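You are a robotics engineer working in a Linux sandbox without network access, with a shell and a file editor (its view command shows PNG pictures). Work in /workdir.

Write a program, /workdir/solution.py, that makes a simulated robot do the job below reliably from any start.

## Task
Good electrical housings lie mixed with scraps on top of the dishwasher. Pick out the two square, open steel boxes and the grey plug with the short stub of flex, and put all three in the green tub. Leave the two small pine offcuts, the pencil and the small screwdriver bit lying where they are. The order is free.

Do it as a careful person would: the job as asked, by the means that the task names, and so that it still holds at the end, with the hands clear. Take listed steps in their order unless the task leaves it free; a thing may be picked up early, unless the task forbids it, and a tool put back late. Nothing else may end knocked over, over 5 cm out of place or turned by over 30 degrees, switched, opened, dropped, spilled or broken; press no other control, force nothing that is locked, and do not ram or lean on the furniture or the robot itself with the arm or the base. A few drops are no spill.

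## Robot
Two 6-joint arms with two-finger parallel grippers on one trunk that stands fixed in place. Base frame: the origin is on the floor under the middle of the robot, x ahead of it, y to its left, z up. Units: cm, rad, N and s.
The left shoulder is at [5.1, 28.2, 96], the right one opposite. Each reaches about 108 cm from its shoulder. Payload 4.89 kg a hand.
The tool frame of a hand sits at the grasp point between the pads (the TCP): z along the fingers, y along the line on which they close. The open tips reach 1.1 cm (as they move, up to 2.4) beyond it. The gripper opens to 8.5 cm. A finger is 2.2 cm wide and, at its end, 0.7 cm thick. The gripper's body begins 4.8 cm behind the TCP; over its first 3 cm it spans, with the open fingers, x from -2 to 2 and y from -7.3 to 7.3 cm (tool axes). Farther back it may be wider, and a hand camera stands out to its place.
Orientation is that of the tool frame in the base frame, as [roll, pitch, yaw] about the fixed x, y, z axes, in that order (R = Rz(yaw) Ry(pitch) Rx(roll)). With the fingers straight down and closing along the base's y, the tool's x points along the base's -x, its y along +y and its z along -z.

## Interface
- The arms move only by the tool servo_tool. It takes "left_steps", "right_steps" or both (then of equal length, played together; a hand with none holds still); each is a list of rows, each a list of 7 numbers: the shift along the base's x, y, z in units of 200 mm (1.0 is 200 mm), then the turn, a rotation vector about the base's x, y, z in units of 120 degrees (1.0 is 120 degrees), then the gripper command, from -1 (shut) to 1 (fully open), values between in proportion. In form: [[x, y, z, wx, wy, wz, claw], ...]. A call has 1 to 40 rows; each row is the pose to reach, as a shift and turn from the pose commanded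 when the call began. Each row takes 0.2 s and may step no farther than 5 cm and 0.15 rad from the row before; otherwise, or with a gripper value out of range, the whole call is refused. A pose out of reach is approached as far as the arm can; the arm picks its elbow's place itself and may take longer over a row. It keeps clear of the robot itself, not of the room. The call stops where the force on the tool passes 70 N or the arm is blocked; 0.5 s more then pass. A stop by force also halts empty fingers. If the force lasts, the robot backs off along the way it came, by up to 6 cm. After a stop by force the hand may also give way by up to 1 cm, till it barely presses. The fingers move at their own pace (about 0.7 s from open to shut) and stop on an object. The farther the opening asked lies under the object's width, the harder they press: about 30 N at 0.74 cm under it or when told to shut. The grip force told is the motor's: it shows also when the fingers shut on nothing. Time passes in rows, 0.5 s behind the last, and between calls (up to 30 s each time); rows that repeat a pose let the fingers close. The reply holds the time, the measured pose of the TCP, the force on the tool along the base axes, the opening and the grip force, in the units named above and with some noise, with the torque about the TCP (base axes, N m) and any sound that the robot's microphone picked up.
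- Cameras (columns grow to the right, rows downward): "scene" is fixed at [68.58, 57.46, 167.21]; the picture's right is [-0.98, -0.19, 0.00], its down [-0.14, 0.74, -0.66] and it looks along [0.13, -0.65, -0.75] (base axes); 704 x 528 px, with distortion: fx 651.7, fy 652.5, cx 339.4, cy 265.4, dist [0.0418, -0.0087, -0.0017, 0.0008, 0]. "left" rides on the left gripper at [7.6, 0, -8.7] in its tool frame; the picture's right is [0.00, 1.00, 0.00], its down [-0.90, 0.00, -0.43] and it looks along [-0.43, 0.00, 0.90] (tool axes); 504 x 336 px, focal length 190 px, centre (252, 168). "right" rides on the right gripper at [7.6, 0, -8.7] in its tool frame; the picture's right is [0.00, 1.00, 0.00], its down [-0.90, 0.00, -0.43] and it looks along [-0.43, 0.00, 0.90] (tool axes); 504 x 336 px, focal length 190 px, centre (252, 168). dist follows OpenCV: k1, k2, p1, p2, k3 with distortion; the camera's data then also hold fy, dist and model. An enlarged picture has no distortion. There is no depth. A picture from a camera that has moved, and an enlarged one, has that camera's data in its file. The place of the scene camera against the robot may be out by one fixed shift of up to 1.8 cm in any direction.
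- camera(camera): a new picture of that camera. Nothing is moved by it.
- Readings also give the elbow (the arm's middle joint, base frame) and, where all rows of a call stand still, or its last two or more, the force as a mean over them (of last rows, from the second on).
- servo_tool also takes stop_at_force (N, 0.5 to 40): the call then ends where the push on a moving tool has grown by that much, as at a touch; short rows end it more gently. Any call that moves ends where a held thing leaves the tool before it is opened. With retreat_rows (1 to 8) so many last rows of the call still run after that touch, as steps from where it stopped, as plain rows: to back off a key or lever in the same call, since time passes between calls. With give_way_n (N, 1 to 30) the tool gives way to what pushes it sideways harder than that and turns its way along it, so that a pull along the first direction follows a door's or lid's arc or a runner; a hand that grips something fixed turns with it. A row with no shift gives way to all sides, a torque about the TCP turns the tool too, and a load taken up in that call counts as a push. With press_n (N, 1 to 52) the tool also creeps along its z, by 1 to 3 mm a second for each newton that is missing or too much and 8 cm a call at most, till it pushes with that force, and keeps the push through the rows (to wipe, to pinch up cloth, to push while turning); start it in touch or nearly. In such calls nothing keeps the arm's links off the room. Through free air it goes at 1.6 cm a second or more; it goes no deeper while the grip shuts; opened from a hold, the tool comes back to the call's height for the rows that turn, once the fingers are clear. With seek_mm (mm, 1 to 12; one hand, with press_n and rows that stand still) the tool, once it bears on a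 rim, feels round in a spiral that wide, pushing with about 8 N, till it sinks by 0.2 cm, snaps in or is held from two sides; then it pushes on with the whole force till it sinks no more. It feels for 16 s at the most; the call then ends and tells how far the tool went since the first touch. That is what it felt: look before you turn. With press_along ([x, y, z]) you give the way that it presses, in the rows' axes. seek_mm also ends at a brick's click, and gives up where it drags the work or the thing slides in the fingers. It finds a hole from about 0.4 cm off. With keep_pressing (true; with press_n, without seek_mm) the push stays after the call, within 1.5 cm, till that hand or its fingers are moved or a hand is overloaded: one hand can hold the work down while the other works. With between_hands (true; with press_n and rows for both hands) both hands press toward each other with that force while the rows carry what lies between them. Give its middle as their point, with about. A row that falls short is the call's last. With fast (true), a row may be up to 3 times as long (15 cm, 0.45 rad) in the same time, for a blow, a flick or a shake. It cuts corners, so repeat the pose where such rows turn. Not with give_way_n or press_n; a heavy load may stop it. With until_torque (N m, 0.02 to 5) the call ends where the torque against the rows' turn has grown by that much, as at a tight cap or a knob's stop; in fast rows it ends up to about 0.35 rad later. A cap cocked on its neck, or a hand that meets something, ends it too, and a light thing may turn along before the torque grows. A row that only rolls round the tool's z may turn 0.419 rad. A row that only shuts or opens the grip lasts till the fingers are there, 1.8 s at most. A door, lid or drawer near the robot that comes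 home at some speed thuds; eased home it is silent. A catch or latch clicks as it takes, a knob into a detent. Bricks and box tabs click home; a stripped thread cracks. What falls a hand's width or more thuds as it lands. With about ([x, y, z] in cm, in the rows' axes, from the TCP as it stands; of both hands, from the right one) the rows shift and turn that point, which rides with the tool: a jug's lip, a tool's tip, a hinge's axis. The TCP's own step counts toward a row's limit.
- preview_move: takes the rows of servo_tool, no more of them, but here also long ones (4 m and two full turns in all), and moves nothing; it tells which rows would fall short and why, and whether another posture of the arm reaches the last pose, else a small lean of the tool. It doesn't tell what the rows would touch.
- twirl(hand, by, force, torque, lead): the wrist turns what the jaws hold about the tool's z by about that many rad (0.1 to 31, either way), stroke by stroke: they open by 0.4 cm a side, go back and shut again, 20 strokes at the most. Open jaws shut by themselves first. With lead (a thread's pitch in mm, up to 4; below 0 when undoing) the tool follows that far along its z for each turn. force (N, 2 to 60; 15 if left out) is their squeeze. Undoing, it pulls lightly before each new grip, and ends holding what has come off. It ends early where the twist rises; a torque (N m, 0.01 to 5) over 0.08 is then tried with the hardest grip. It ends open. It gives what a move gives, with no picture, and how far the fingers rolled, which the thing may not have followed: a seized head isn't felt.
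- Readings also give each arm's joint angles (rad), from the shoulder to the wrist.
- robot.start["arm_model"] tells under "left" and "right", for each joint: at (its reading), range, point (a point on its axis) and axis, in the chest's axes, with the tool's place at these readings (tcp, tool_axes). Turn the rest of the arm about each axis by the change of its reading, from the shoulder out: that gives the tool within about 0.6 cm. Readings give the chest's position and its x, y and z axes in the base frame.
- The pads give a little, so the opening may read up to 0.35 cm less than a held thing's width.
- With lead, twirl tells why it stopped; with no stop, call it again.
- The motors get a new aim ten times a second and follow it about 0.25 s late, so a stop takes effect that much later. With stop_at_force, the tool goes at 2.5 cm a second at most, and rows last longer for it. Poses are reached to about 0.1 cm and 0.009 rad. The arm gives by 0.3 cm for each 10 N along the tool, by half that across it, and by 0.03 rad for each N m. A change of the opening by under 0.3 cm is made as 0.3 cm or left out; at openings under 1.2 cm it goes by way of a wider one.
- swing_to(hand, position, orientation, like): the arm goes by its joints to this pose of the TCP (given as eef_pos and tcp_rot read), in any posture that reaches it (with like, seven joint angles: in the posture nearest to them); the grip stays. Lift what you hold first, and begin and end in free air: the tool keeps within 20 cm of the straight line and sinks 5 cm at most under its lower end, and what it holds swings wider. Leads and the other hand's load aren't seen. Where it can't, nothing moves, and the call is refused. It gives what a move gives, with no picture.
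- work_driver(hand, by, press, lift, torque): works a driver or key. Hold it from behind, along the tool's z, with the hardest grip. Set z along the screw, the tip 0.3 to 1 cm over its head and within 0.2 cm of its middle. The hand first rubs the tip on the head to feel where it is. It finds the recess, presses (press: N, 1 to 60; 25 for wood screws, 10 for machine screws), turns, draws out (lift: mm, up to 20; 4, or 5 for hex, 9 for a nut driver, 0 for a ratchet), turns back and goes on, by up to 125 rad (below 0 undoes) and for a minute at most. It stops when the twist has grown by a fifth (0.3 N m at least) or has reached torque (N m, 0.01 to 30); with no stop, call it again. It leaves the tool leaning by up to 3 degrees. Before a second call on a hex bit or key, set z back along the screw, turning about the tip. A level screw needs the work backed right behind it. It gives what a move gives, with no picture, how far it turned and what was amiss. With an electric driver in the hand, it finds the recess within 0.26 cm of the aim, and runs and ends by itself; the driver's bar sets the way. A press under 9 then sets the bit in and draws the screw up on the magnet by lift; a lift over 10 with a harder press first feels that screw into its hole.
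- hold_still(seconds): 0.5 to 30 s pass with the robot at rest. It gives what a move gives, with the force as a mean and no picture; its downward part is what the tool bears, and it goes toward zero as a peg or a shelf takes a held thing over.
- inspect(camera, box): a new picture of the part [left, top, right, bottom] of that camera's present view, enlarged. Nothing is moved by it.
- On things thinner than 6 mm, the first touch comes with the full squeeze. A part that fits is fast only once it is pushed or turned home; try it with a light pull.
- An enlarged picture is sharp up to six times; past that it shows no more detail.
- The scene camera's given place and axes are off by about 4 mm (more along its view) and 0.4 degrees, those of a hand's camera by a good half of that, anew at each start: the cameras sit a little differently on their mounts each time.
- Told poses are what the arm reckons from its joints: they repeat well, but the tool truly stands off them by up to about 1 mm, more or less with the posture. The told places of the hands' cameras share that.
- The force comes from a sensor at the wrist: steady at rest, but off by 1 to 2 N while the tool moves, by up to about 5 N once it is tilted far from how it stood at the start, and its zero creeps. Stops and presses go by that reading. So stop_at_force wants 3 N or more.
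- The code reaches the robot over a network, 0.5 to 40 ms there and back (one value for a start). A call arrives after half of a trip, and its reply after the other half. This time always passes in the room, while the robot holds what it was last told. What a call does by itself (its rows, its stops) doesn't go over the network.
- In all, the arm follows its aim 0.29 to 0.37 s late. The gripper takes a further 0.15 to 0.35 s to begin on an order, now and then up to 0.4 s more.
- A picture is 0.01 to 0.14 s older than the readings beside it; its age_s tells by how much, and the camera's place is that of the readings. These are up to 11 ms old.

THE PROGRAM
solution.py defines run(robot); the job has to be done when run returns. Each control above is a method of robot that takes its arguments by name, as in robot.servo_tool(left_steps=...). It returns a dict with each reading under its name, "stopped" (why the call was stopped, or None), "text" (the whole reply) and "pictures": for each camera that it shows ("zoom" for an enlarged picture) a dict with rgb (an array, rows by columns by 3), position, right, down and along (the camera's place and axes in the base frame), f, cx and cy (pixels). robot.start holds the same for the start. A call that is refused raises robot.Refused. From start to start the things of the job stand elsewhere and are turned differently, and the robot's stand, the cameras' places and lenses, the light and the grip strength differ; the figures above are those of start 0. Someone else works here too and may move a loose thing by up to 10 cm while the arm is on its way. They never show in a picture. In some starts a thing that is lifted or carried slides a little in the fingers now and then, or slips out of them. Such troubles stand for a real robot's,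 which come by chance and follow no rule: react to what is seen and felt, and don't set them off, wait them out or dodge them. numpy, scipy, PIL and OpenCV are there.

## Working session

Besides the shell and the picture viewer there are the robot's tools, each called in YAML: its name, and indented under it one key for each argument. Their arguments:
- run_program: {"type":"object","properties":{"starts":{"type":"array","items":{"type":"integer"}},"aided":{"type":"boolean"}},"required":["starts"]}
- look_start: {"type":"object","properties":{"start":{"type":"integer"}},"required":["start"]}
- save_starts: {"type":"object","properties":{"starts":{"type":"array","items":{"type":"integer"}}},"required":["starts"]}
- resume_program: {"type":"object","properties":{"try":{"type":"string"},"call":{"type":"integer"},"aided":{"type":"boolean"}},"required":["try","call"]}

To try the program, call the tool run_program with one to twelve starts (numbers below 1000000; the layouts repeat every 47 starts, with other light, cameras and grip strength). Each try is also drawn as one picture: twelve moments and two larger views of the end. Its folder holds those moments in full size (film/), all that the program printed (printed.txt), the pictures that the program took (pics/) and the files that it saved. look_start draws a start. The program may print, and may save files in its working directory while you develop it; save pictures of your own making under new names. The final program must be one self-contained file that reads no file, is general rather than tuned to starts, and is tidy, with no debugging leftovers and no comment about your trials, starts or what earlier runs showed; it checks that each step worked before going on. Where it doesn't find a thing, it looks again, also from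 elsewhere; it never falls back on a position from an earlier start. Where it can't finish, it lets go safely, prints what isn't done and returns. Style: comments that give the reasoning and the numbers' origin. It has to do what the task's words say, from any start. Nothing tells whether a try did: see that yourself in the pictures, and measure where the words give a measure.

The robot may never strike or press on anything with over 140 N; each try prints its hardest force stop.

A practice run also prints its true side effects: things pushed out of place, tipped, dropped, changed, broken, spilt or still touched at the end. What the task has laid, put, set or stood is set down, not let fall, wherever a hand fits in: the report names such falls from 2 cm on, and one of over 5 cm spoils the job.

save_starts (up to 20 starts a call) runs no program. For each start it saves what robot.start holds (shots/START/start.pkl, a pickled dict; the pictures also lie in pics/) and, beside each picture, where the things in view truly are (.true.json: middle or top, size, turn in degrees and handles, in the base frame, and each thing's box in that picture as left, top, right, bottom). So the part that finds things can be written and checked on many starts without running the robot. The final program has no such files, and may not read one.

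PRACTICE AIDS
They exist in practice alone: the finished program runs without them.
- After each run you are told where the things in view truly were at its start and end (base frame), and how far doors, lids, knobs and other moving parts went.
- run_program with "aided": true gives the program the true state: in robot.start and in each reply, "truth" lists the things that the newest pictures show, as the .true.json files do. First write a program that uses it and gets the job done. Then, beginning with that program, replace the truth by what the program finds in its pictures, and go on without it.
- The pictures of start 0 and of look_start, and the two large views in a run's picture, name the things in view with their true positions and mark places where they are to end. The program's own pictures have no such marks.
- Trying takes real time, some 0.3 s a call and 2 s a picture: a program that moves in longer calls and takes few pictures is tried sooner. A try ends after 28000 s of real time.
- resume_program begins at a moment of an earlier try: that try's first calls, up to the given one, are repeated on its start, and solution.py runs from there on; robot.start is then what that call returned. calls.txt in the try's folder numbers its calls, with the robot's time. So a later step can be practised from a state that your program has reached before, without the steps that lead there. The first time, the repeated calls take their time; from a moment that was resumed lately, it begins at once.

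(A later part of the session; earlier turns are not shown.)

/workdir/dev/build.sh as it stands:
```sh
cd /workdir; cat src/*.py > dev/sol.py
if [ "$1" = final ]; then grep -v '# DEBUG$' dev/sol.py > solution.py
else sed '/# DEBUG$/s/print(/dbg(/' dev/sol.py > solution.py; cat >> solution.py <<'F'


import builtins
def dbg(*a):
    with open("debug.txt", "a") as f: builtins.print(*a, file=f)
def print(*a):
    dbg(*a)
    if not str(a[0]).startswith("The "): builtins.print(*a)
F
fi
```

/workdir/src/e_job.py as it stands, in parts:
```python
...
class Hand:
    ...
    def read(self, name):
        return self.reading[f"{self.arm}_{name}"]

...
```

```bash
cd /workdir; sed -n '/^# -* the job/,$p' solution.py; python -c "import solution; print('imports ok')"; rm -rf __pycache__; md5sum solution.py; cp solution.py dev/final_a.py
```

```text
# ---------------------------------------------------------------------------- the job

WANTED = ["box", "box", "plug"]     # the light plug goes in last, on top
# Scores of a match.  A thing in plain view gives 0.7 to 0.9, and 0.5 in dim light or half
# hidden; the bare top gives 0.3, and the dark patches on the front rail up to 0.6.
CLEAR, CONFIRMED, LIKELY, POSSIBLE = 0.65, 0.5, 0.45, 0.33
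EASY_GRIP = 1.7     # above a kind's cheapest grip: pitched by 20 degrees and tight, no worse
MOVED = 9.0         # with the margin for travel, more than anything gets moved by others
TUB_MARGIN = 0.6    # to the tub's walls: twice the error of a hand camera's place
NEW_IN_TUB = 12.0   # square cm: half the face of the plug, the smallest of the three
WIDTH_SLACK = 0.6   # of a grip: the pads give by up to 0.35 cm, and a thing may sit askew
DEPTH_SLACK = 0.7   # fingers that stop this short still have over a centimetre of the thing
MAX_STEPS, MAX_SETBACKS = 60, 10    # in all, and in a row
# x, y (toward the arm's own side), z and lean of the TCP, for the front and the back of the top.
SURVEY_PLACES = np.array([(72, 17, 116, 4), (88, 14, 113, 22)])
# The middle and half the depth of each quarter of the top and each half of the front rail, on
# which a fallen thing may have come to rest.
SEARCH_AREAS = [(35, 13, 0, 15), (12, 13, 0, 15), (12, -14, 0, 15), (35, -14, 0, 15),
                (-4, -14, RAIL_HEIGHT, 6), (-4, 13, RAIL_HEIGHT, 6)]


class Job:
    def __init__(self, robot):
        self.hands = [Hand(robot, arm) for arm in ("right", "left")]
        self.bay = self.tub = self.inside = None
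        self.things, self.scraps, self.contents = [], [], []
        self.missing = list(WANTED)         # what is not yet in the tub
        self.carried = None                 # the thing picked up last, as it lay, till it is in
        self.failures = collections.Counter()       # of each grip
        self.setbacks = 0                   # since the last thing went into the tub
        self.searches = 0                   # that have shown nothing clear
        self.surveyed = False

    # ------------------------------------------------------------------ getting about

    def solids(self, but=None):
        solids = [solid for thing in self.things if thing is not but for solid in thing.solids]
        if self.bay is not None:
            solids += furniture(self.bay)
        if self.tub is not None:
            solids += tub_solids(self.tub) + [apply(self.tub, part) for part in self.contents]
        return solids

    def travel_room(self):
        """The room with wide margins; the tub may have been moved since it was last seen."""
        solids = self.solids()
        if self.tub is not None:
            solids.append(apply(self.tub, tub_corners() * [*(1 + MOVED / TUB_HALF), 1]))
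        return Room(solids, 2.0, TOP + SCRAP_HEIGHT)

    def travel(self, hand, goal):
        """Take a hand somewhere, after the other one has left the top."""
        for other in self.hands:
            if other is not hand and goal is not hand.rest and gap(other.tool, other.rest)[0] > 10:
                self.travel(other, other.rest)
        ends = [decompose(hand.arm, tool) for tool in (hand.tool, goal)]
        hand.go(route(hand.arm, *ends, hand.bulk, self.travel_room()),
                LOADED_STEP if hand.kind else FREE_STEP)

    def nearest_hand(self, point):
        return min(self.hands, key=lambda hand: math.dist(BASE[hand.arm], point[:2]))

    @property
    def placer(self):
        """The hand that reaches into the tub."""
        return self.nearest_hand(self.tub[:3, 3])

    # ------------------------------------------------------------------ looking

    def look_down(self, hand, point, height, radius):
        self.travel(hand, viewpoint(hand.arm, point, height, hand.bulk, self.travel_room()))
        return hand.look_at(point, radius)

    def survey(self):
        """Find everything anew, from two places over each half of the top."""
        views = []
        # While setbacks go on, every other survey is made from other places.
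        shift = [(0, 0, 0, 0), (-5, -6, 4, 4), (3, 3, 2, 5)][self.setbacks // 2 % 3]
        for hand in self.hands:
            hand.opening, inward = FULL_OPENING, INWARD[hand.arm]
            for x, y, z, lean in SURVEY_PLACES + shift:
                self.travel(hand, pose(x, -inward * y, z, ry=-lean) @ FINGERS_DOWN)
                # The part of the picture above the fingers, toward the middle of the top.
                views.append(hand.look([84 + 30 * inward, 0, 420 + 30 * inward, 224]))
        if self.bay is None:
            self.bay = find_bay(views)
        if self.bay is None:
            raise Setback("the dishwasher's top is not seen")
        middle = self.bay @ pose(*BAY_MIDDLE)
        if not self.locate_tub(views, middle):
            raise Setback("the tub is not seen")
        self.things = []
        self.note_things(views, middle, BAY_HALF, LIKELY)
        for view in views:
            view.hide([apply(self.tub, tub_corners())]
                      + [solid for thing in self.things for solid in thing.solids])
        self.scraps = find_scraps(views, self.bay)
        self.surveyed = True

    def search(self):
        """Look steeply down on one area after another, for what the survey has not shown."""
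        for x, y, z, depth in SEARCH_AREAS:
            frame = self.bay @ pose(x, y, z)
            hand = self.nearest_hand(frame[:3, 3])
            view = self.look_down(hand, frame[:3, 3], 32 + 5 * self.searches, 22)
            least_score = POSSIBLE if self.searches else LIKELY
            self.note_things([view], frame, (depth, 16), CLEAR if z else least_score)
            if self.things:
                break
        if all(thing.score < CLEAR for thing in self.things):
            self.searches += 1

    def on_top(self, name):
        return sum(thing.kind.name == name for thing in self.things)

    def note_things(self, views, frame, span, least_score):
        """Add what the views show on the top; unusual ways of lying count for what is missing."""
        for view in views:
            view.hide([apply(self.tub, tub_corners()[12:])])    # its mouth: that is done with
        found = [thing for name, (usual, *others) in KINDS.items()
                 for kind in [usual] + (others if name in self.missing else [])
                 for thing in find_things(views, kind, frame, span, WANTED.count(name) + 1)]
        # The pale bracket and the rails can look like a part of a thing; none lies in them.
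        fixed = Room(furniture(self.bay) + tub_solids(self.tub), 0.5)
        found = [thing for thing in found if fixed.lift(thing.pose, [(0, 0, 0)]) < 0.1]
        # A box that shows its lugs is upright, though its rim alone may score higher.
        found.sort(key=lambda thing: 0.1 * thing.kind.least_cost - thing.score)
        for thing in found:
            name = thing.kind.name
            expected = WANTED if thing.kind is KINDS[name][0] else self.missing
            if (thing.score > least_score and self.on_top(name) < expected.count(name)
                    and all(gap(thing.pose, other.pose)[0] > 4 for other in self.things)):
                self.things.append(thing)
                self.missing += [name] * (self.on_top(name) - self.missing.count(name))
        base = BASE[self.placer.arm]
        self.things.sort(key=lambda thing: (WANTED.index(thing.kind.name),
                                            math.dist(thing.pose[:2, 3], base)))

    def locate_tub(self, views, around):
        """Update the tub's pose; its two ends look alike, so they keep their names."""
        tub = find_tub(views, around)
        if tub is not None:
            turned = self.tub is not None and gap(tub, self.tub)[1] > 90
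            self.tub = tub @ pose(rz=180) if turned else tub
        return tub is not None

    def look_at_tub(self, hand):
        """Measure the tub from straight above; if it has moved, also from higher up."""
        for height, radius in ((18, 15), (22, 25), (18, 15)):
            before = self.tub
            view = self.look_down(hand, apply(before, [(0, 0, TUB_HEIGHT)])[0], height, radius)
            if self.locate_tub([view], before) and gap(self.tub, before)[0] < 2.5:
                return view
        raise Setback("the tub is not where it stood")

    def look_into_tub(self):
        """Note what lies in the tub; gives the square cm that have changed since last time."""
        self.placer.opening = FULL_OPENING
        view = self.look_at_tub(self.placer)
        before, (self.inside, self.contents) = self.inside, tub_contents(view, self.tub)
        change = 0 if before is None else (np.abs(self.inside - before) > 0.3).sum() / 25
        return change

    # ------------------------------------------------------------------ handling

    def best_grip(self, hand, thing):
        """The cheapest grip that fits, and its cost; a tight fit and past failures add to it."""
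        solids = self.solids(but=thing)
        # A scrap may be only a shadow, and the fingers feel their way; so it forbids no grip.
        rooms = {0.0: Room(solids + self.scraps, 1.2), 0.6: Room(solids + self.scraps, 0.5),
                 2.5: Room(solids, 0.5), 4.0: Room(solids, 0.1)}
        best, least = None, math.inf
        for grip in thing.kind.grips:
            twist = posture(hand.arm, thing.pose @ grip.tool)[1]
            cost = grip.cost + 0.4 * self.failures[grip] + abs(twist) / 2000
            for extra, room in rooms.items():
                if cost + extra < least and grip_fits(hand.arm, thing.pose, grip, room):
                    best, least = grip, cost + extra
        return best, least

    def pick(self, hand, thing, grip):
        """Grip a thing and lift it off; False if from close by the grip proves not to fit."""
        name, hand.opening = thing.kind.name, grip.opening
        self.travel(hand, thing.pose @ grip.tool @ pose(z=-HOVER))
        view = hand.look_at(thing.pose[:3, 3], 12)
        seen = find_again(view, thing.kind, thing.pose)
        self.failures[grip] += 1    # taken back when the thing has been set down
        if seen.score < CONFIRMED:
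            raise Setback(f"the {name} is not where it lay")
        if not tub_unmoved(view, self.tub):
            raise Setback("the tub is not where it stood")
        thing.pose = seen.pose
        if not grip_fits(hand.arm, thing.pose, grip, Room(self.solids(but=thing), 0.1)):
            return False
        goal = thing.pose @ grip.tool
        hand.straight(goal @ pose(z=-6), LOADED_STEP)
        hand.feel(goal, NEAR_STEP)
        trouble = f"the fingers met something on the way to the {name}"
        if gap(hand.tool, goal)[0] < DEPTH_SLACK:
            hand.set_opening(0)
            narrowest = max(grip.width - WIDTH_SLACK, grip.width / 2)
            if narrowest < hand.read("width") < grip.width + WIDTH_SLACK:
                self.things.remove(thing)
                hand.kind, hand.grip, self.carried = thing.kind, grip, thing
                hand.straight(pose(z=2) @ hand.tool, NEAR_STEP)
                return True
            hand.set_opening(grip.opening)
            trouble = f"the fingers did not close on the {name}"
        hand.straight(goal @ pose(z=-HOVER), LOADED_STEP)
        raise Setback(trouble)

    def lay_down(self, hand, frame):
        """Lay the held thing on the top at this pose."""
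        thing, goal = Thing(hand.kind, frame, 1.0), frame @ hand.grip.tool
        self.travel(hand, pose(z=SCRAP_HEIGHT + HEADROOM) @ goal)
        hand.feel(pose(z=-0.3) @ goal, TOUCH_STEP)
        hand.let_go()
        self.things.insert(0, thing)
        hand.straight(hand.tool @ pose(z=-HOVER), LOADED_STEP)
        return thing

    def plan_release(self, hand, kind, grip, margin):
        """Where to let go in the tub; the first box leaves room on the floor for the second."""
        keep_free = 2 * BOX_HALF + margin if self.missing.count("box") > 1 else 0
        room = Room(self.solids(), margin)
        return lowest_release(hand.arm, kind, grip, self.tub, room, keep_free)

    def put_in_tub(self, hand, goal):
        """Lower the held thing into the tub by feel; after a miss, try again with more room."""
        kind, margin, steady = hand.kind, TUB_MARGIN, False
        pile = TOP + TUB_WALL + BOX_HEIGHT * (len(WANTED) - len(self.missing))
        for _ in range(5):
            depth = goal[2, 3] - apply(goal, np.vstack(hand.load))[:, 2].min()
            entry = decompose(hand.arm, goal)
            entry[2] = TOP + TUB_HEIGHT + HEADROOM + depth
            self.travel(hand, compose(within_reach(hand.arm, [entry]))[0])
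            if steady or tub_unmoved(hand.look(), self.tub):
                above = pose(z=STRAIGHT_IN) @ goal
                touched = hand.feel(above, NEAR_STEP) or hand.feel(goal, TOUCH_STEP)
                # A touch counts if it comes within half a box's height of the planned depth or
                # of what is already in; higher up it is the tub's rim or wall.
                highest = max(goal[2, 3], pile + depth) + BOX_HEIGHT / 2
                arrived = not touched or hand.tool[2, 3] < highest
                if arrived:
                    hand.let_go()
                way_out = [decompose(hand.arm, above)] if hand.tool[2, 3] < above[2, 3] else []
                hand.go(way_out + [entry], 1.0)
                if arrived:
                    return
                margin += 0.3
            before = self.tub
            self.look_at_tub(hand)
            steady = gap(self.tub, before)[0] < 1.5
            goal = self.plan_release(hand, kind, hand.grip, margin)
        raise Setback(f"the {kind.name} does not go into the tub")

    def choose(self, thing, relayed):
        """The hand and the grip for a thing, and a spot to lay it on if it has to change grips."""
        options = {hand: self.best_grip(hand, thing) for hand in self.hands}
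        handiest = min(options, key=lambda hand: options[hand][1])
        grip = options[handiest][0]
        if grip is None:
            raise Setback(f"no hand can grip the {thing.kind.name}")
        own_grip, cost = options[self.placer]
        if own_grip is None or (not relayed and cost > thing.kind.least_cost + EASY_GRIP):
            spot = free_spot(handiest.arm, thing, grip, self.placer.arm, self.bay,
                             self.solids(but=thing) + self.scraps)
            if spot is not None or own_grip is None:
                return handiest, grip, spot
        return self.placer, own_grip, None

    def fetch(self, thing):
        """Bring a thing into the tub, by way of a free spot if the placing hand needs that."""
        name, relayed = thing.kind.name, False
        for _ in range(5):
            hand, grip, spot = self.choose(thing, relayed)
            goal = self.plan_release(hand, thing.kind, grip, TUB_MARGIN) if spot is None else None
            if not self.pick(hand, thing, grip):
                continue
            if spot is None:
                self.put_in_tub(hand, goal)
                self.failures[grip] -= 1
                self.look_into_tub()
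                if not self.contents:
                    raise Setback(f"the {name} is not seen in the tub")
                self.tick_off(name)
                return
            thing, relayed = self.lay_down(hand, spot), True
            self.failures[grip] -= 1
        raise Setback(f"the {name} does not come to lie where it can be gripped well")

    def tick_off(self, name):
        print(f"The {name} is in the tub.")
        self.missing.remove(name)
        self.carried, self.setbacks = None, 0

    def step(self):
        """Do the next part of the job; tells whether there is nothing more to try."""
        holder = next((hand for hand in self.hands if hand.kind), None)
        if holder:
            self.lay_down(holder, self.carried.pose)
        elif not self.surveyed:
            self.survey()
            name = self.carried and self.carried.kind.name
            if self.on_top(name) < self.missing.count(name) and self.look_into_tub() > NEW_IN_TUB:
                self.tick_off(name)     # it left the hand over the tub
        elif self.inside is None:
            self.look_into_tub()
        elif self.things:
            # A thing that keeps giving trouble must not hold up the others.
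            self.fetch(self.things[self.setbacks // 3 % len(self.things)])
            self.surveyed = bool(self.things)   # at the end, see that nothing is left
        elif self.missing and self.searches < 3:
            self.search()
        else:
            return True
        return False

    def withdraw(self):
        """Put down whatever is still held, and take the hands away."""
        for hand in sorted(self.hands, key=lambda hand: hand.kind is None):
            try:
                if hand.kind:
                    try:
                        self.lay_down(hand, self.carried.pose)
                    except Setback:
                        hand.feel(pose(z=TOP - hand.tool[2, 3]) @ hand.tool, TOUCH_STEP)
                        hand.let_go()
                hand.opening = FULL_OPENING
                self.travel(hand, hand.rest)
            except Setback as setback:
                print(f"While withdrawing, {setback}.")


def run(robot):
    job = Job(robot)
    for _ in range(MAX_STEPS):
        try:
            if job.setbacks >= MAX_SETBACKS or job.step():
                break
        except Setback as setback:
            print(f"Looking again, as {setback}.")
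            job.setbacks += 1
            job.surveyed = False
    job.withdraw()
    if job.missing:
        print("Not done. Not known to be in the tub: " + ", ".join(job.missing) + ".")
    else:
        print("Both boxes and the plug are in the tub.")
imports ok
07ad7203f364ec8b87e7a978b70f4779  solution.py
```

```bash
cd /workdir; python - <<'F'
p='src/e_job.py'; s=open(p).read()
a=s[s.index("        change = 0 if before is None"):s.index("    # ------------------------------------------------------------------ handling")]
s=s.replace(a,'''        # A spot has changed if its red has by a third; the map has 25 spots a square cm.
        return 0 if before is None else (np.abs(self.inside - before) > 0.3).sum() / 25

''')
s=s.replace("the bare top gives 0.3, and","the bare top gives about 0.3, and")
open(p,'w').write(s)
F
bash dev/build.sh final; awk 'length>100{print FNR": "length}' solution.py; grep -c DEBUG solution.py; python -B -c "import solution; print('imports ok')"; md5sum solution.py; cp solution.py dev/final_a.py
```

```text
0
imports ok
17b6d2fe12406839b89b3469168c3d5c  solution.py
```

run_program:
  starts: [20,21,22,23,24,25,26,27,28,29]
  aided: false

```text
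start 20: the program ran to its end; ended at 552 s after 200 calls; force stops 0; side effects: none; picture: runs/024_start20/film.png
truly, at the start (base frame, cm): single steel back box middle [76.8, 22.3, 82.9], turned -99.0 degrees; green tub middle [95.0, 17.4, 88.4], turned 0.0 degrees; single steel back box middle [74.2, -25.2, 82.9], turned -155.0 degrees; plug with a flex stub middle [76.3, -6.7, 82.4], turned -180.0 degrees
truly, at the end (base frame, cm): single steel back box middle [91.1, 17.9, 83.3], turned 90.0 degrees; green tub middle [95.0, 17.4, 88.4], turned 0.0 degrees; single steel back box middle [99.0, 17.7, 86.6], turned -176.0 degrees; plug with a flex stub middle [94.8, 18.5, 85.5], turned -101.0 degrees
truly, parts that move: built-in dishwasher program dial turns from 0 (shut) to 240 (open) degrees: 0 at the start, 0 to 0 on the way, 0 at the end; built-in dishwasher door turns from 0 (shut) to 88 (open) degrees: -0 at the start, -0 to -0 on the way, -0 at the end; top peninsula drawer slides from 0 (shut) to 400 (open) mm: 0 at the start, 0 to 0 on the way, 0 at the end
The box is in the tub.
Looking again, as the left hand did not get where it was sent (None).
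Looking again, as the left hand did not get where it was sent (None).
Looking again, as the left hand did not get where it was sent (None).
Looking again, as the plug slipped from the left hand.
The plug is in the tub.
Looking again, as the left hand did not get where it was sent (None).
Looking again, as the left hand did not get where it was sent (None).
Looking again, as the left hand did not get where it was sent (None).
Looking again, as the left hand did not get where it was sent (None).
Looking again, as the left hand did not get where it was sent (None).
Looking again, as the left hand did not get where it was sent (None).
Looking again, as the left hand did not get where it was sent (None).
The box is in the tub.
Both boxes and the plug are in the tub.

start 21: the program ran to its end; ended at 382 s after 147 calls; force stops 0; side effects: none; picture: runs/024_start21/film.png
truly, at the start (base frame, cm): single steel back box middle [70.3, 14.2, 82.9], turned 176.0 degrees; green tub middle [95.4, 16.7, 88.4], turned 164.0 degrees; single steel back box middle [92.7, -24.4, 82.9], turned 125.0 degrees; plug with a flex stub middle [72.8, -16.6, 82.4], turned -71.0 degrees
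truly, at the end (base frame, cm): single steel back box middle [82.2, 14.7, 83.3], turned 72.0 degrees; green tub middle [85.8, 14.6, 88.4], turned 164.0 degrees; single steel back box middle [89.9, 14.1, 83.3], turned 74.0 degrees; plug with a flex stub middle [86.3, 15.9, 87.7], turned -120.0 degrees
truly, parts that move: built-in dishwasher program dial turns from 0 (shut) to 240 (open) degrees: 0 at the start, 0 to 0 on the way, 0 at the end; top peninsula drawer slides from 0 (shut) to 400 (open) mm: 0 at the start, 0 to 0 on the way, 0 at the end; built-in dishwasher door turns from 0 (shut) to 88 (open) degrees: -0 at the start, -0 to -0 on the way, -0 at the end
Looking again, as the tub is not where it stood.
Looking again, as the box slipped from the left hand.
Looking again, as the box slipped from the left hand.
Looking again, as the box slipped from the left hand.
The box is in the tub.
The box is in the tub.
The plug is in the tub.
Both boxes and the plug are in the tub.

start 22: the program ran to its end; ended at 334 s after 117 calls; force stops 0; side effects: none; picture: runs/024_start22/film.png
truly, at the start (base frame, cm): single steel back box middle [73.5, 14.3, 82.9], turned 147.0 degrees; green tub middle [90.0, 15.6, 88.4], turned -59.0 degrees; single steel back box middle [89.0, -24.1, 82.9], turned -94.0 degrees; plug with a flex stub middle [74.1, -22.5, 82.4], turned 87.0 degrees; pine offcut middle [71.0, -2.7, 81.9], turned 60.0 degrees
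truly, at the end (base frame, cm): single steel back box middle [92.5, 12.0, 83.3], turned 31.0 degrees; green tub middle [90.0, 15.6, 88.4], turned -59.0 degrees; single steel back box middle [87.7, 18.7, 83.3], turned 30.0 degrees; plug with a flex stub middle [89.8, 17.2, 86.3], turned -149.0 degrees
truly, parts that move: built-in dishwasher program dial turns from 0 (shut) to 240 (open) degrees: 0 at the start, 0 to 0 on the way, 0 at the end; built-in dishwasher door turns from 0 (shut) to 88 (open) degrees: -0 at the start, -0 to -0 on the way, -0 at the end; top peninsula drawer slides from 0 (shut) to 400 (open) mm: 0 at the start, 0 to 0 on the way, 0 at the end
The box is in the tub.
Looking again, as the fingers did not close on the box.
The box is in the tub.
The plug is in the tub.
Both boxes and the plug are in the tub.

start 23: the program ran to its end; ended at 203 s after 74 calls; force stops 0; side effects: none; picture: runs/024_start23/film.png
truly, at the start (base frame, cm): single steel back box middle [74.3, 19.7, 82.9], turned -121.0 degrees; green tub middle [92.2, 15.2, 88.4], turned -177.0 degrees; single steel back box middle [86.7, -22.1, 82.9], turned -6.0 degrees; plug with a flex stub middle [74.6, -21.9, 82.4], turned -67.0 degrees
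truly, at the end (base frame, cm): single steel back box middle [89.0, 15.2, 83.3], turned 93.0 degrees; green tub middle [92.2, 15.2, 88.4], turned -177.0 degrees; single steel back box middle [88.8, 14.6, 86.8], turned -87.0 degrees; plug with a flex stub middle [92.9, 17.2, 86.2], turned -101.0 degrees
truly, parts that move: built-in dishwasher program dial turns from 0 (shut) to 240 (open) degrees: 0 at the start, 0 to 0 on the way, 0 at the end; top peninsula drawer slides from 0 (shut) to 400 (open) mm: 0 at the start, 0 to 0 on the way, 0 at the end
The box is in the tub.
The box is in the tub.
The plug is in the tub.
Both boxes and the plug are in the tub.

start 24: the program ran to its end; ended at 202 s after 73 calls; force stops 0; side effects: none; picture: runs/024_start24/film.png
truly, at the start (base frame, cm): single steel back box middle [84.3, 22.5, 82.9], turned 95.0 degrees; green tub middle [102.9, 21.0, 88.4], turned 22.0 degrees; single steel back box middle [85.4, -17.6, 82.9], turned -60.0 degrees; plug with a flex stub middle [75.2, -4.8, 82.4], turned 56.0 degrees
truly, at the end (base frame, cm): single steel back box middle [106.0, 21.5, 83.3], turned -71.0 degrees; green tub middle [102.9, 21.0, 88.4], turned 21.0 degrees; single steel back box middle [99.0, 20.5, 85.0], turned 109.0 degrees; plug with a flex stub middle [103.8, 19.5, 86.6], turned -73.0 degrees
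truly, parts that move: built-in dishwasher program dial turns from 0 (shut) to 240 (open) degrees: 0 at the start, 0 to 0 on the way, 0 at the end; top peninsula drawer slides from 0 (shut) to 400 (open) mm: 0 at the start, 0 to 0 on the way, 0 at the end; built-in dishwasher door turns from 0 (shut) to 88 (open) degrees: -0 at the start, -0 to -0 on the way, -0 at the end
The box is in the tub.
The box is in the tub.
The plug is in the tub.
Both boxes and the plug are in the tub.

start 25: the program ran to its end; ended at 225 s after 81 calls; force stops 0; side effects: none; picture: runs/024_start25/film.png
truly, at the start (base frame, cm): single steel back box middle [75.5, 16.0, 82.9], turned -95.0 degrees; green tub middle [104.8, 18.2, 88.4], turned -94.0 degrees; single steel back box middle [85.2, 4.2, 82.9], turned 174.0 degrees; plug with a flex stub middle [71.4, -16.3, 82.4], turned 7.0 degrees; pine offcut middle [71.0, 3.9, 81.9], turned 60.0 degrees
truly, at the end (base frame, cm): single steel back box middle [99.8, 13.0, 83.3], turned -2.0 degrees; green tub middle [99.3, 16.2, 88.4], turned -93.0 degrees; single steel back box middle [99.8, 12.1, 86.8], turned 180.0 degrees; plug with a flex stub middle [97.9, 16.8, 86.5], turned -7.0 degrees
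truly, parts that move: built-in dishwasher program dial turns from 0 (shut) to 240 (open) degrees: 0 at the start, 0 to 0 on the way, 0 at the end
Looking again, as the tub is not where it stood.
The box is in the tub.
The box is in the tub.
The plug is in the tub.
Both boxes and the plug are in the tub.

start 26: the program ran to its end; ended at 226 s after 83 calls; force stops 0; side effects: none; picture: runs/024_start26/film.png
truly, at the start (base frame, cm): single steel back box middle [74.0, 10.2, 82.9], turned 103.0 degrees; green tub middle [92.0, 11.9, 88.4], turned -155.0 degrees; single steel back box middle [92.0, -17.7, 82.9], turned 13.0 degrees; plug with a flex stub middle [72.1, -26.0, 82.4], turned -67.0 degrees
truly, at the end (base frame, cm): single steel back box middle [95.9, 13.7, 83.3], turned 119.0 degrees; green tub middle [92.2, 12.0, 88.4], turned -154.0 degrees; single steel back box middle [88.7, 9.8, 83.3], turned -63.0 degrees; plug with a flex stub middle [92.9, 10.8, 87.2], turned -51.0 degrees
truly, parts that move: built-in dishwasher program dial turns from 0 (shut) to 240 (open) degrees: 0 at the start, 0 to 0 on the way, 0 at the end; built-in dishwasher door turns from 0 (shut) to 88 (open) degrees: -0 at the start, -0 to -0 on the way, -0 at the end; top peninsula drawer slides from 0 (shut) to 400 (open) mm: 0 at the start, 0 to 0 on the way, 0 at the end
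The box is in the tub.
The box is in the tub.
The plug is in the tub.
Both boxes and the plug are in the tub.

start 27: the program ran to its end; ended at 347 s after 130 calls; force stops 0; side effects: none; picture: runs/024_start27/film.png
truly, at the start (base frame, cm): single steel back box middle [81.5, 6.5, 82.9], turned 47.0 degrees; green tub middle [100.2, 10.4, 88.4], turned 84.0 degrees; single steel back box middle [92.3, -26.2, 82.9], turned 111.0 degrees; plug with a flex stub middle [79.3, -22.9, 82.4], turned 128.0 degrees
truly, at the end (base frame, cm): single steel back box middle [101.9, 7.3, 83.3], turned 175.0 degrees; green tub middle [100.5, 10.3, 88.4], turned 85.0 degrees; single steel back box middle [101.4, 10.4, 86.8], turned 176.0 degrees; plug with a flex stub middle [102.2, 7.9, 89.5], turned -4.0 degrees
truly, parts that move: built-in dishwasher program dial turns from 0 (shut) to 240 (open) degrees: 0 at the start, 0 to 0 on the way, 0 at the end; built-in dishwasher door turns from 0 (shut) to 88 (open) degrees: -0 at the start, -0 to -0 on the way, -0 at the end; top peninsula drawer slides from 0 (shut) to 400 (open) mm: 0 at the start, 0 to 0 on the way, 0 at the end
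Looking again, as the box slipped from the left hand.
Looking again, as the box slipped from the left hand.
The box is in the tub.
The box is in the tub.
The plug is in the tub.
Both boxes and the plug are in the tub.

start 28: the program ran to its end; ended at 255 s after 95 calls; force stops 0; side effects: none; picture: runs/024_start28/film.png
truly, at the start (base frame, cm): single steel back box middle [77.8, 14.0, 82.9], turned -83.0 degrees; green tub middle [92.1, 13.8, 88.4], turned -70.0 degrees; single steel back box middle [91.2, -25.6, 82.9], turned 148.0 degrees; plug with a flex stub middle [78.6, -17.7, 82.4], turned -95.0 degrees
truly, at the end (base frame, cm): single steel back box middle [95.3, 10.1, 83.3], turned -81.0 degrees; green tub middle [95.1, 14.4, 88.4], turned -82.0 degrees; single steel back box middle [95.2, 17.4, 85.0], turned -171.0 degrees; plug with a flex stub middle [96.4, 12.1, 88.1], turned 14.0 degrees
truly, parts that move: built-in dishwasher program dial turns from 0 (shut) to 240 (open) degrees: 0 at the start, 0 to 0 on the way, 0 at the end; top peninsula drawer slides from 0 (shut) to 400 (open) mm: 0 at the start, 0 to 0 on the way, 0 at the end; built-in dishwasher door turns from 0 (shut) to 88 (open) degrees: -0 at the start, -0 to -0 on the way, -0 at the end
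The box is in the tub.
Looking again, as the box is not where it lay.
The box is in the tub.
The plug is in the tub.
Both boxes and the plug are in the tub.

start 29: the program ran to its end; ended at 216 s after 82 calls; force stops 0; side effects: none; picture: runs/024_start29/film.png
truly, at the start (base frame, cm): single steel back box middle [70.5, 23.8, 82.9], turned 4.0 degrees; green tub middle [88.2, 23.3, 88.4], turned 10.0 degrees; single steel back box middle [80.6, -20.0, 82.9], turned 134.0 degrees; plug with a flex stub middle [72.4, -3.2, 82.4], turned -150.0 degrees
truly, at the end (base frame, cm): single steel back box middle [82.7, 15.4, 83.3], turned 100.0 degrees; green tub middle [86.9, 16.6, 88.4], turned 10.0 degrees; single steel back box middle [90.3, 16.4, 83.3], turned -81.0 degrees; plug with a flex stub middle [85.3, 15.5, 86.3], turned -52.0 degrees; pine offcut middle [71.0, 12.9, 81.9], turned 60.0 degrees
truly, parts that move: built-in dishwasher program dial turns from 0 (shut) to 240 (open) degrees: 0 at the start, 0 to 0 on the way, 0 at the end; top peninsula drawer slides from 0 (shut) to 400 (open) mm: 0 at the start, 0 to 0 on the way, 0 at the end; built-in dishwasher door turns from 0 (shut) to 88 (open) degrees: -0 at the start, -0 to -0 on the way, -0 at the end
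Looking again, as the tub is not where it stood.
The box is in the tub.
The box is in the tub.
The plug is in the tub.
Both boxes and the plug are in the tub.
```

```bash
cd /workdir; head -c 1500 runs/024_start20/calls.txt; echo ...; sed -n 25,75p runs/024_start20/calls.txt | cut -c1-260; ls runs/024_start20
```

```text
1 2.4 s servo_tool
2 2.4 s inspect
3 4.3 s servo_tool
4 4.3 s inspect
5 7.5 s servo_tool
6 10.0 s servo_tool
7 10.0 s inspect
8 11.9 s servo_tool
9 11.9 s inspect
10 29.9 s servo_tool
11 29.9 s inspect
12 35.2 s servo_tool
13 35.2 s inspect
14 36.8 s servo_tool
15 40.3 s servo_tool
16 42.2 s servo_tool
17 44.1 s servo_tool
18 49.8 s servo_tool
19 53.3 s servo_tool
20 53.3 s camera
21 59.0 s servo_tool
22 64.7 s servo_tool
23 65.8 s servo_tool
24 67.5 s servo_tool
25 71.8 s servo_tool
26 77.6 s servo_tool
27 80.1 s servo_tool
28 80.1 s inspect
29 87.1 s servo_tool
30 91.0 s servo_tool
31 93.3 s servo_tool
32 93.3 s inspect
33 95.2 s servo_tool
34 95.2 s inspect
35 98.4 s servo_tool
36 100.7 s servo_tool
37 100.7 s inspect
38 102.7 s servo_tool
39 102.7 s inspect
40 120.4 s servo_tool
41 124.3 s servo_tool
42 126.4 s servo_tool
43 126.4 s inspect
44 128.3 s servo_tool
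45 128.4 s inspect
46 131.3 s servo_tool
47 133.4 s servo_tool
48 133.4 s inspect
49 135.4 s servo_tool
50 135.4 s inspect
51 153.4 s servo_tool
52 157.3 s servo_tool
53 159.5 s servo_tool
54 159.5 s inspect
55 161.4 s servo_tool
56 161.4 s inspect
57 164.4 s servo_tool
58 166.5 s servo_tool
59 166.5 s inspect
60 168.5 s servo_tool
61 168.5 s inspect
62 185.6 s servo_tool
63 185.6 s inspect
64 187.4 s servo_tool
65 190.9 s servo_tool
66 193.4 s servo_tool
67 195.6 s servo_tool
68 199.6 s servo_tool
69 201.9 s servo_tool
70 201.9 s inspect
71 203.8 s servo_tool
72 203.8 s inspect
73 206.9 s servo_tool
74 209.2 s se...
25 71.8 s servo_tool
26 77.6 s servo_tool
27 80.1 s servo_tool
28 80.1 s inspect
29 87.1 s servo_tool
30 91.0 s servo_tool
31 93.3 s servo_tool
32 93.3 s inspect
33 95.2 s servo_tool
34 95.2 s inspect
35 98.4 s servo_tool
36 100.7 s servo_tool
37 100.7 s inspect
38 102.7 s servo_tool
39 102.7 s inspect
40 120.4 s servo_tool
41 124.3 s servo_tool
42 126.4 s servo_tool
43 126.4 s inspect
44 128.3 s servo_tool
45 128.4 s inspect
46 131.3 s servo_tool
47 133.4 s servo_tool
48 133.4 s inspect
49 135.4 s servo_tool
50 135.4 s inspect
51 153.4 s servo_tool
52 157.3 s servo_tool
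53 159.5 s servo_tool
54 159.5 s inspect
55 161.4 s servo_tool
56 161.4 s inspect
57 164.4 s servo_tool
58 166.5 s servo_tool
59 166.5 s inspect
60 168.5 s servo_tool
61 168.5 s inspect
62 185.6 s servo_tool
63 185.6 s inspect
64 187.4 s servo_tool
65 190.9 s servo_tool
66 193.4 s servo_tool
67 195.6 s servo_tool
68 199.6 s servo_tool
69 201.9 s servo_tool
70 201.9 s inspect
71 203.8 s servo_tool
72 203.8 s inspect
73 206.9 s servo_tool
74 209.2 s servo_tool
75 209.3 s inspect
calls.txt
film
film.png
pics
printed.txt
solution.py
```

View /workdir/runs/024_start20/film.png

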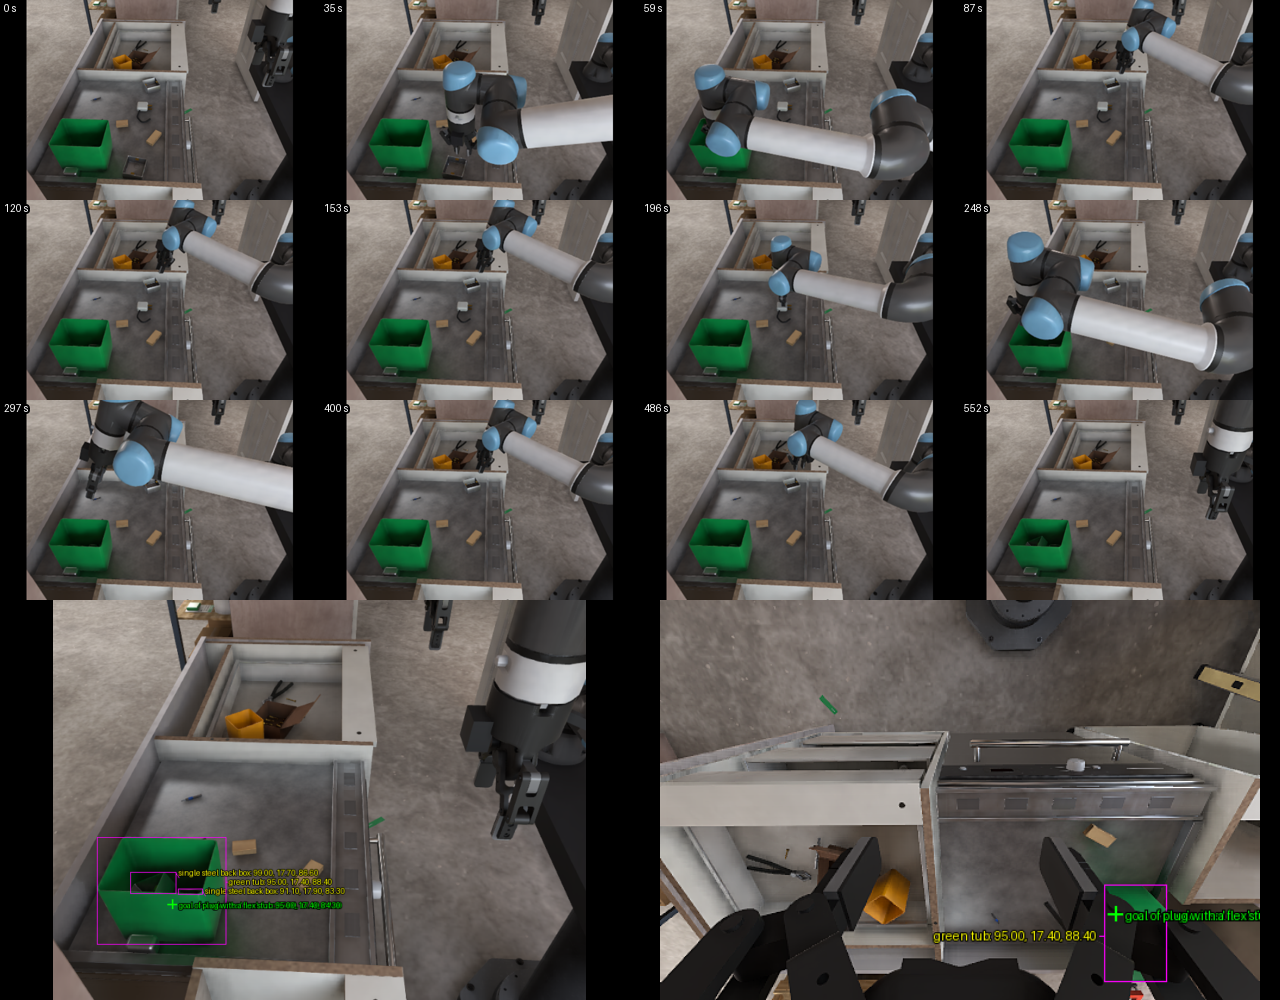

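View /workdir/runs/024_start28/film.png

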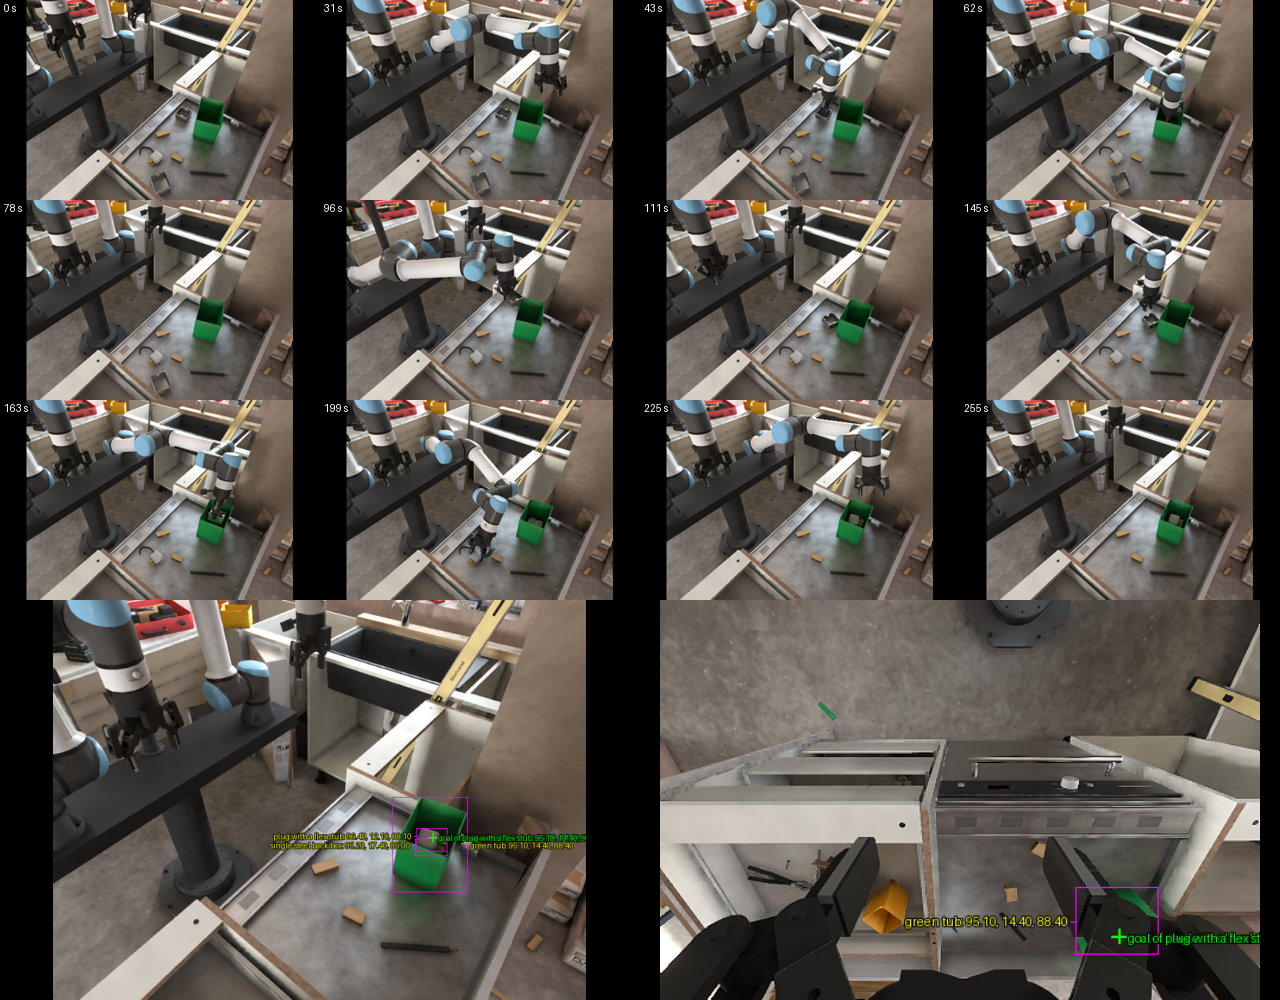

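```bash
cd /workdir; sed -n 26,48p runs/024_start28/calls.txt | tr '\n' ';'; ls runs/024_start28/film runs/024_start28/pics | grep -v json | tr '\n' ' '; cd dev; python - <<'F'
import cv2,glob,numpy as np
fs=sorted(glob.glob('/workdir/runs/024_start28/film/*'))
print(fs)
ims=[cv2.imread(f) for f in fs]
print([i.shape for i in ims])
sel=[cv2.resize(i[170:420,300:600],None,fx=1.7,fy=1.7,interpolation=cv2.INTER_CUBIC) for i in ims[4:7]]
cv2.imwrite('/workdir/dev/w.png',np.hstack(sel))
F
cd ..; bash dev/build.sh
```

```text
26 72.6 s servo_tool;27 72.7 s inspect;28 77.6 s servo_tool;29 81.2 s servo_tool;30 81.2 s inspect;31 82.9 s servo_tool;32 86.2 s servo_tool;33 88.1 s servo_tool;34 90.0 s servo_tool;35 95.8 s servo_tool;36 97.9 s servo_tool;37 101.6 s servo_tool;38 103.3 s servo_tool;39 105.4 s servo_tool;40 110.5 s servo_tool;41 113.9 s servo_tool;42 113.9 s inspect;43 117.3 s servo_tool;44 119.7 s servo_tool;45 119.7 s inspect;46 121.7 s servo_tool;47 121.7 s inspect;48 124.9 s servo_tool;runs/024_start28/film: 00_0s.png 01_31s.png 02_43s.png 03_62s.png 04_78s.png 05_96s.png 06_111s.png 07_145s.png 08_163s.png 09_199s.png 10_225s.png 11_255s.png  runs/024_start28/pics: 000_left.png 000_right.png 000_scene.png 003_zoom.png 006_zoom.png 010_zoom.png 012_zoom.png 015_zoom.png 018_zoom.png 026_left.png 036_zoom.png 040_zoom.png 057_zoom.png 061_zoom.png 063_zoom.png 067_zoom.png 069_zoom.png 072_zoom.png 079_left.png 088_zoom.png 092_zoom.png 100_left.png 108_zoom.png 111_zoom.png 113_zoom.png 117_zoom.png 119_zoom.png ['/workdir/runs/024_start28/film/00_0s.png', '/workdir/runs/024_start28/film/01_31s.png', '/workdir/runs/024_start28/film/02_43s.png', '/workdir/runs/024_start28/film/03_62s.png', '/workdir/runs/024_start28/film/04_78s.png', '/workdir/runs/024_start28/film/05_96s.png',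 '/workdir/runs/024_start28/film/06_111s.png', '/workdir/runs/024_start28/film/07_145s.png', '/workdir/runs/024_start28/film/08_163s.png', '/workdir/runs/024_start28/film/09_199s.png', '/workdir/runs/024_start28/film/10_225s.png', '/workdir/runs/024_start28/film/11_255s.png']
[(400, 640, 3), (400, 640, 3), (400, 640, 3), (400, 640, 3), (400, 640, 3), (400, 640, 3), (400, 640, 3), (400, 640, 3), (400, 640, 3), (400, 640, 3), (400, 640, 3), (400, 640, 3)]
```

View /workdir/dev/w.png

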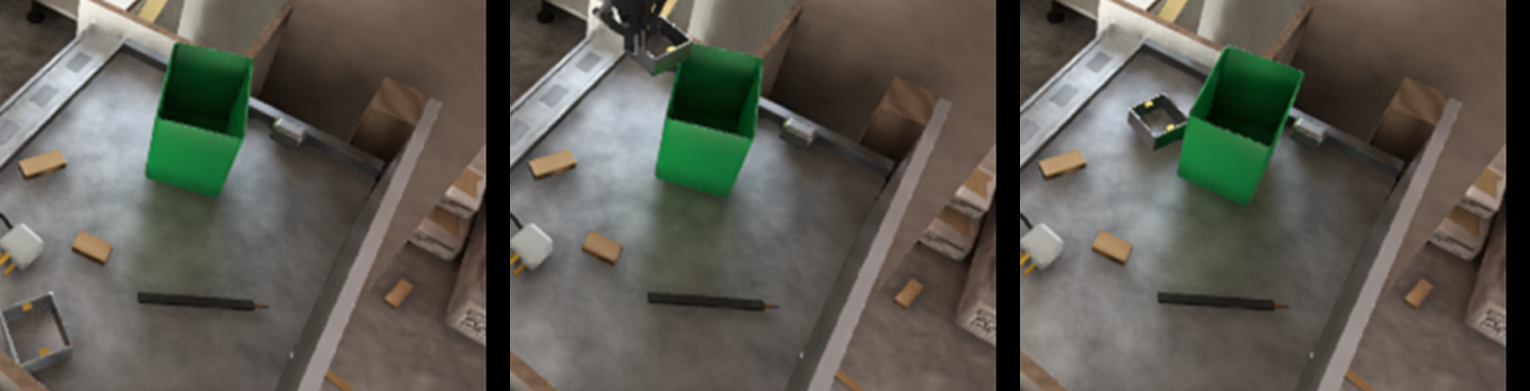

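run_program:
  starts: [20]
  aided: true

```text
start 20: the program ran to its end; ended at 412 s after 160 calls; force stops 0; side effects: none; picture: runs/025_start20/film.png
truly, at the start (base frame, cm): single steel back box middle [76.8, 22.3, 82.9], turned -99.0 degrees; green tub middle [95.0, 17.4, 88.4], turned 0.0 degrees; single steel back box middle [74.2, -25.2, 82.9], turned -155.0 degrees; plug with a flex stub middle [76.3, -6.7, 82.4], turned -180.0 degrees
truly, at the end (base frame, cm): single steel back box middle [91.1, 17.7, 83.3], turned 91.0 degrees; green tub middle [95.0, 17.4, 88.4], turned 0.0 degrees; single steel back box middle [91.2, 18.1, 86.8], turned -177.0 degrees; plug with a flex stub middle [95.6, 19.4, 86.6], turned -108.0 degrees
truly, parts that move: built-in dishwasher program dial turns from 0 (shut) to 240 (open) degrees: 0 at the start, 0 to 0 on the way, 0 at the end; top peninsula drawer slides from 0 (shut) to 400 (open) mm: 0 at the start, 0 to 0 on the way, 0 at the end; built-in dishwasher door turns from 0 (shut) to 88 (open) degrees: -0 at the start, -0 to -0 on the way, -0 at the end
Looking again, as the left hand did not get where it was sent (None).
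Looking again, as the box slipped from the left hand.
Looking again, as the fingers did not close on the plug.
Looking again, as the plug slipped from the left hand.
Both boxes and the plug are in the tub.
```

```bash
cd /workdir; grep -E 'LAG|choose|Look' runs/025_start20/debug.txt | cut -c1-620; cat > solution.py <<'F'
def run(robot):
    s = robot.start
    print(s["text"][:700])
    r = robot.camera(camera="scene")
    for t in r["truth"]:
        if any(k in t["name"] for k in ("tub", "box")): print(t["name"], t.get("centre"), t.get("turn"), t.get("tilt"))
F
```

```text
  choose box [np.float64(0.52), np.float64(0.04)]
  choose box [np.float64(0.01), np.float64(1.03)]
  LAG left [1.2 1.6] 16 [ 95.  21. 104.  -4. -19.  95.] [ 69. -24.  95.   9. -18.  27.] [ 69. -23.  95.   9. -18.  28.] [0.733, 1.124, 0.0, 0.386, 1.649, 1.894, 1.206] t: 81.4
Looking again, as the left hand did not get where it was sent (None).
  choose box [np.float64(0.01), np.float64(1.51)]
Looking again, as the box slipped from the left hand.
  choose box [np.float64(0.62), np.float64(1.51)]
  choose plug [np.float64(0.01), np.float64(0.01)]
Looking again, as the fingers did not close on the plug.
  choose plug [np.float64(0.41), np.float64(1.53)]
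  choose plug [np.float64(0.08), np.float64(2.03)]
  choose plug [np.float64(0.41), np.float64(1.56)]
  choose plug [np.float64(0.41), np.float64(2.03)]
  choose plug [np.float64(0.42), np.float64(0.4)]
Looking again, as the plug slipped from the left hand.
  choose plug [np.float64(0.47), np.float64(0.51)]
```

resume_program:
  try: "024_start28"
  call: 37
  aided: true

```text
start 28: the program ran to its end; ended at 102 s after 1 calls; force stops 0; side effects: back box is still touched; picture: runs/026_start28/film.png
truly, at the start (base frame, cm): single steel back box middle [77.8, 14.0, 82.9], turned -83.0 degrees; green tub middle [92.1, 13.8, 88.4], turned -70.0 degrees; single steel back box middle [91.2, -25.6, 82.9], turned 148.0 degrees; plug with a flex stub middle [78.6, -17.7, 82.4], turned -95.0 degrees
truly, at the end (base frame, cm): single steel back box middle [95.2, 10.6, 83.3], turned -79.0 degrees; green tub middle [95.1, 14.6, 88.4], turned -82.0 degrees; single steel back box middle [82.8, 12.6, 84.8], turned 160.0 degrees; plug with a flex stub middle [78.6, -17.7, 82.4], turned -95.0 degrees; pine offcut middle [76.0, -3.9, 81.9], turned 60.0 degrees; pine offcut middle [90.0, -10.9, 81.9], turned 10.0 degrees; built-in dishwasher program dial middle [61.5, 3.1, 72.7], turned to 0.0 degrees (shut 0.0, open 240.0); carpenter pencil middle [105.5, -8.1, 81.5], turned 35.0 degrees
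truly, parts that move: built-in dishwasher program dial turns from 0 (shut) to 240 (open) degrees: 0 at the start, 0 to 0 on the way, 0 at the end; top peninsula drawer slides from 0 (shut) to 400 (open) mm: 0 at the start, 0 to 0 on the way, 0 at the end
t: 101.6
left_eef_pos: [47.93, 25.03, 118.01]
left_tcp_rot: [-3.138, 0.005, -3.141]
left_wrist_force: [-0.2, -0.2, 0.3]
left_moment: [0.03, -0.03, -0.01]
left_width: 8.51
left_finger_force: 0.0
left_joint angles: [0.082, -0.141, 0.0, 1.607, 1.473, 1.567, 0.082]
left_elbow: [0.0, 41.79, 138.09]
right_eef_pos: [80.02, 9.92, 86.88]
right_tcp_rot: [3.14, 0.178, 2.787]
right_wrist_force: [0.6, 0.1, 1.3]
right_moment: [0.0, 0.03, -0.03]
right_width: 0.29
right_finger_force: 24.0
right_joint angles: [0.499, 1.117, 0.0, 0.585, 1.82, 1.703, 0.845]
right_elbow: [39.21, -23.1, 114.57]
right joints allow a turn about the tool's z of: [2.094, -3.84]
chest position: [0.0, -0.01, 96.02]
chest axes: [[1.0, 
single steel back box [95.2, 10.6, 83.3] None 0
green tub [95.1, 14.6, 88.4] None 0
single steel back box [82.8, 12.6, 84.8] None 37
plug with a flex stub [78.6, -17.7, 82.4] None 0
```

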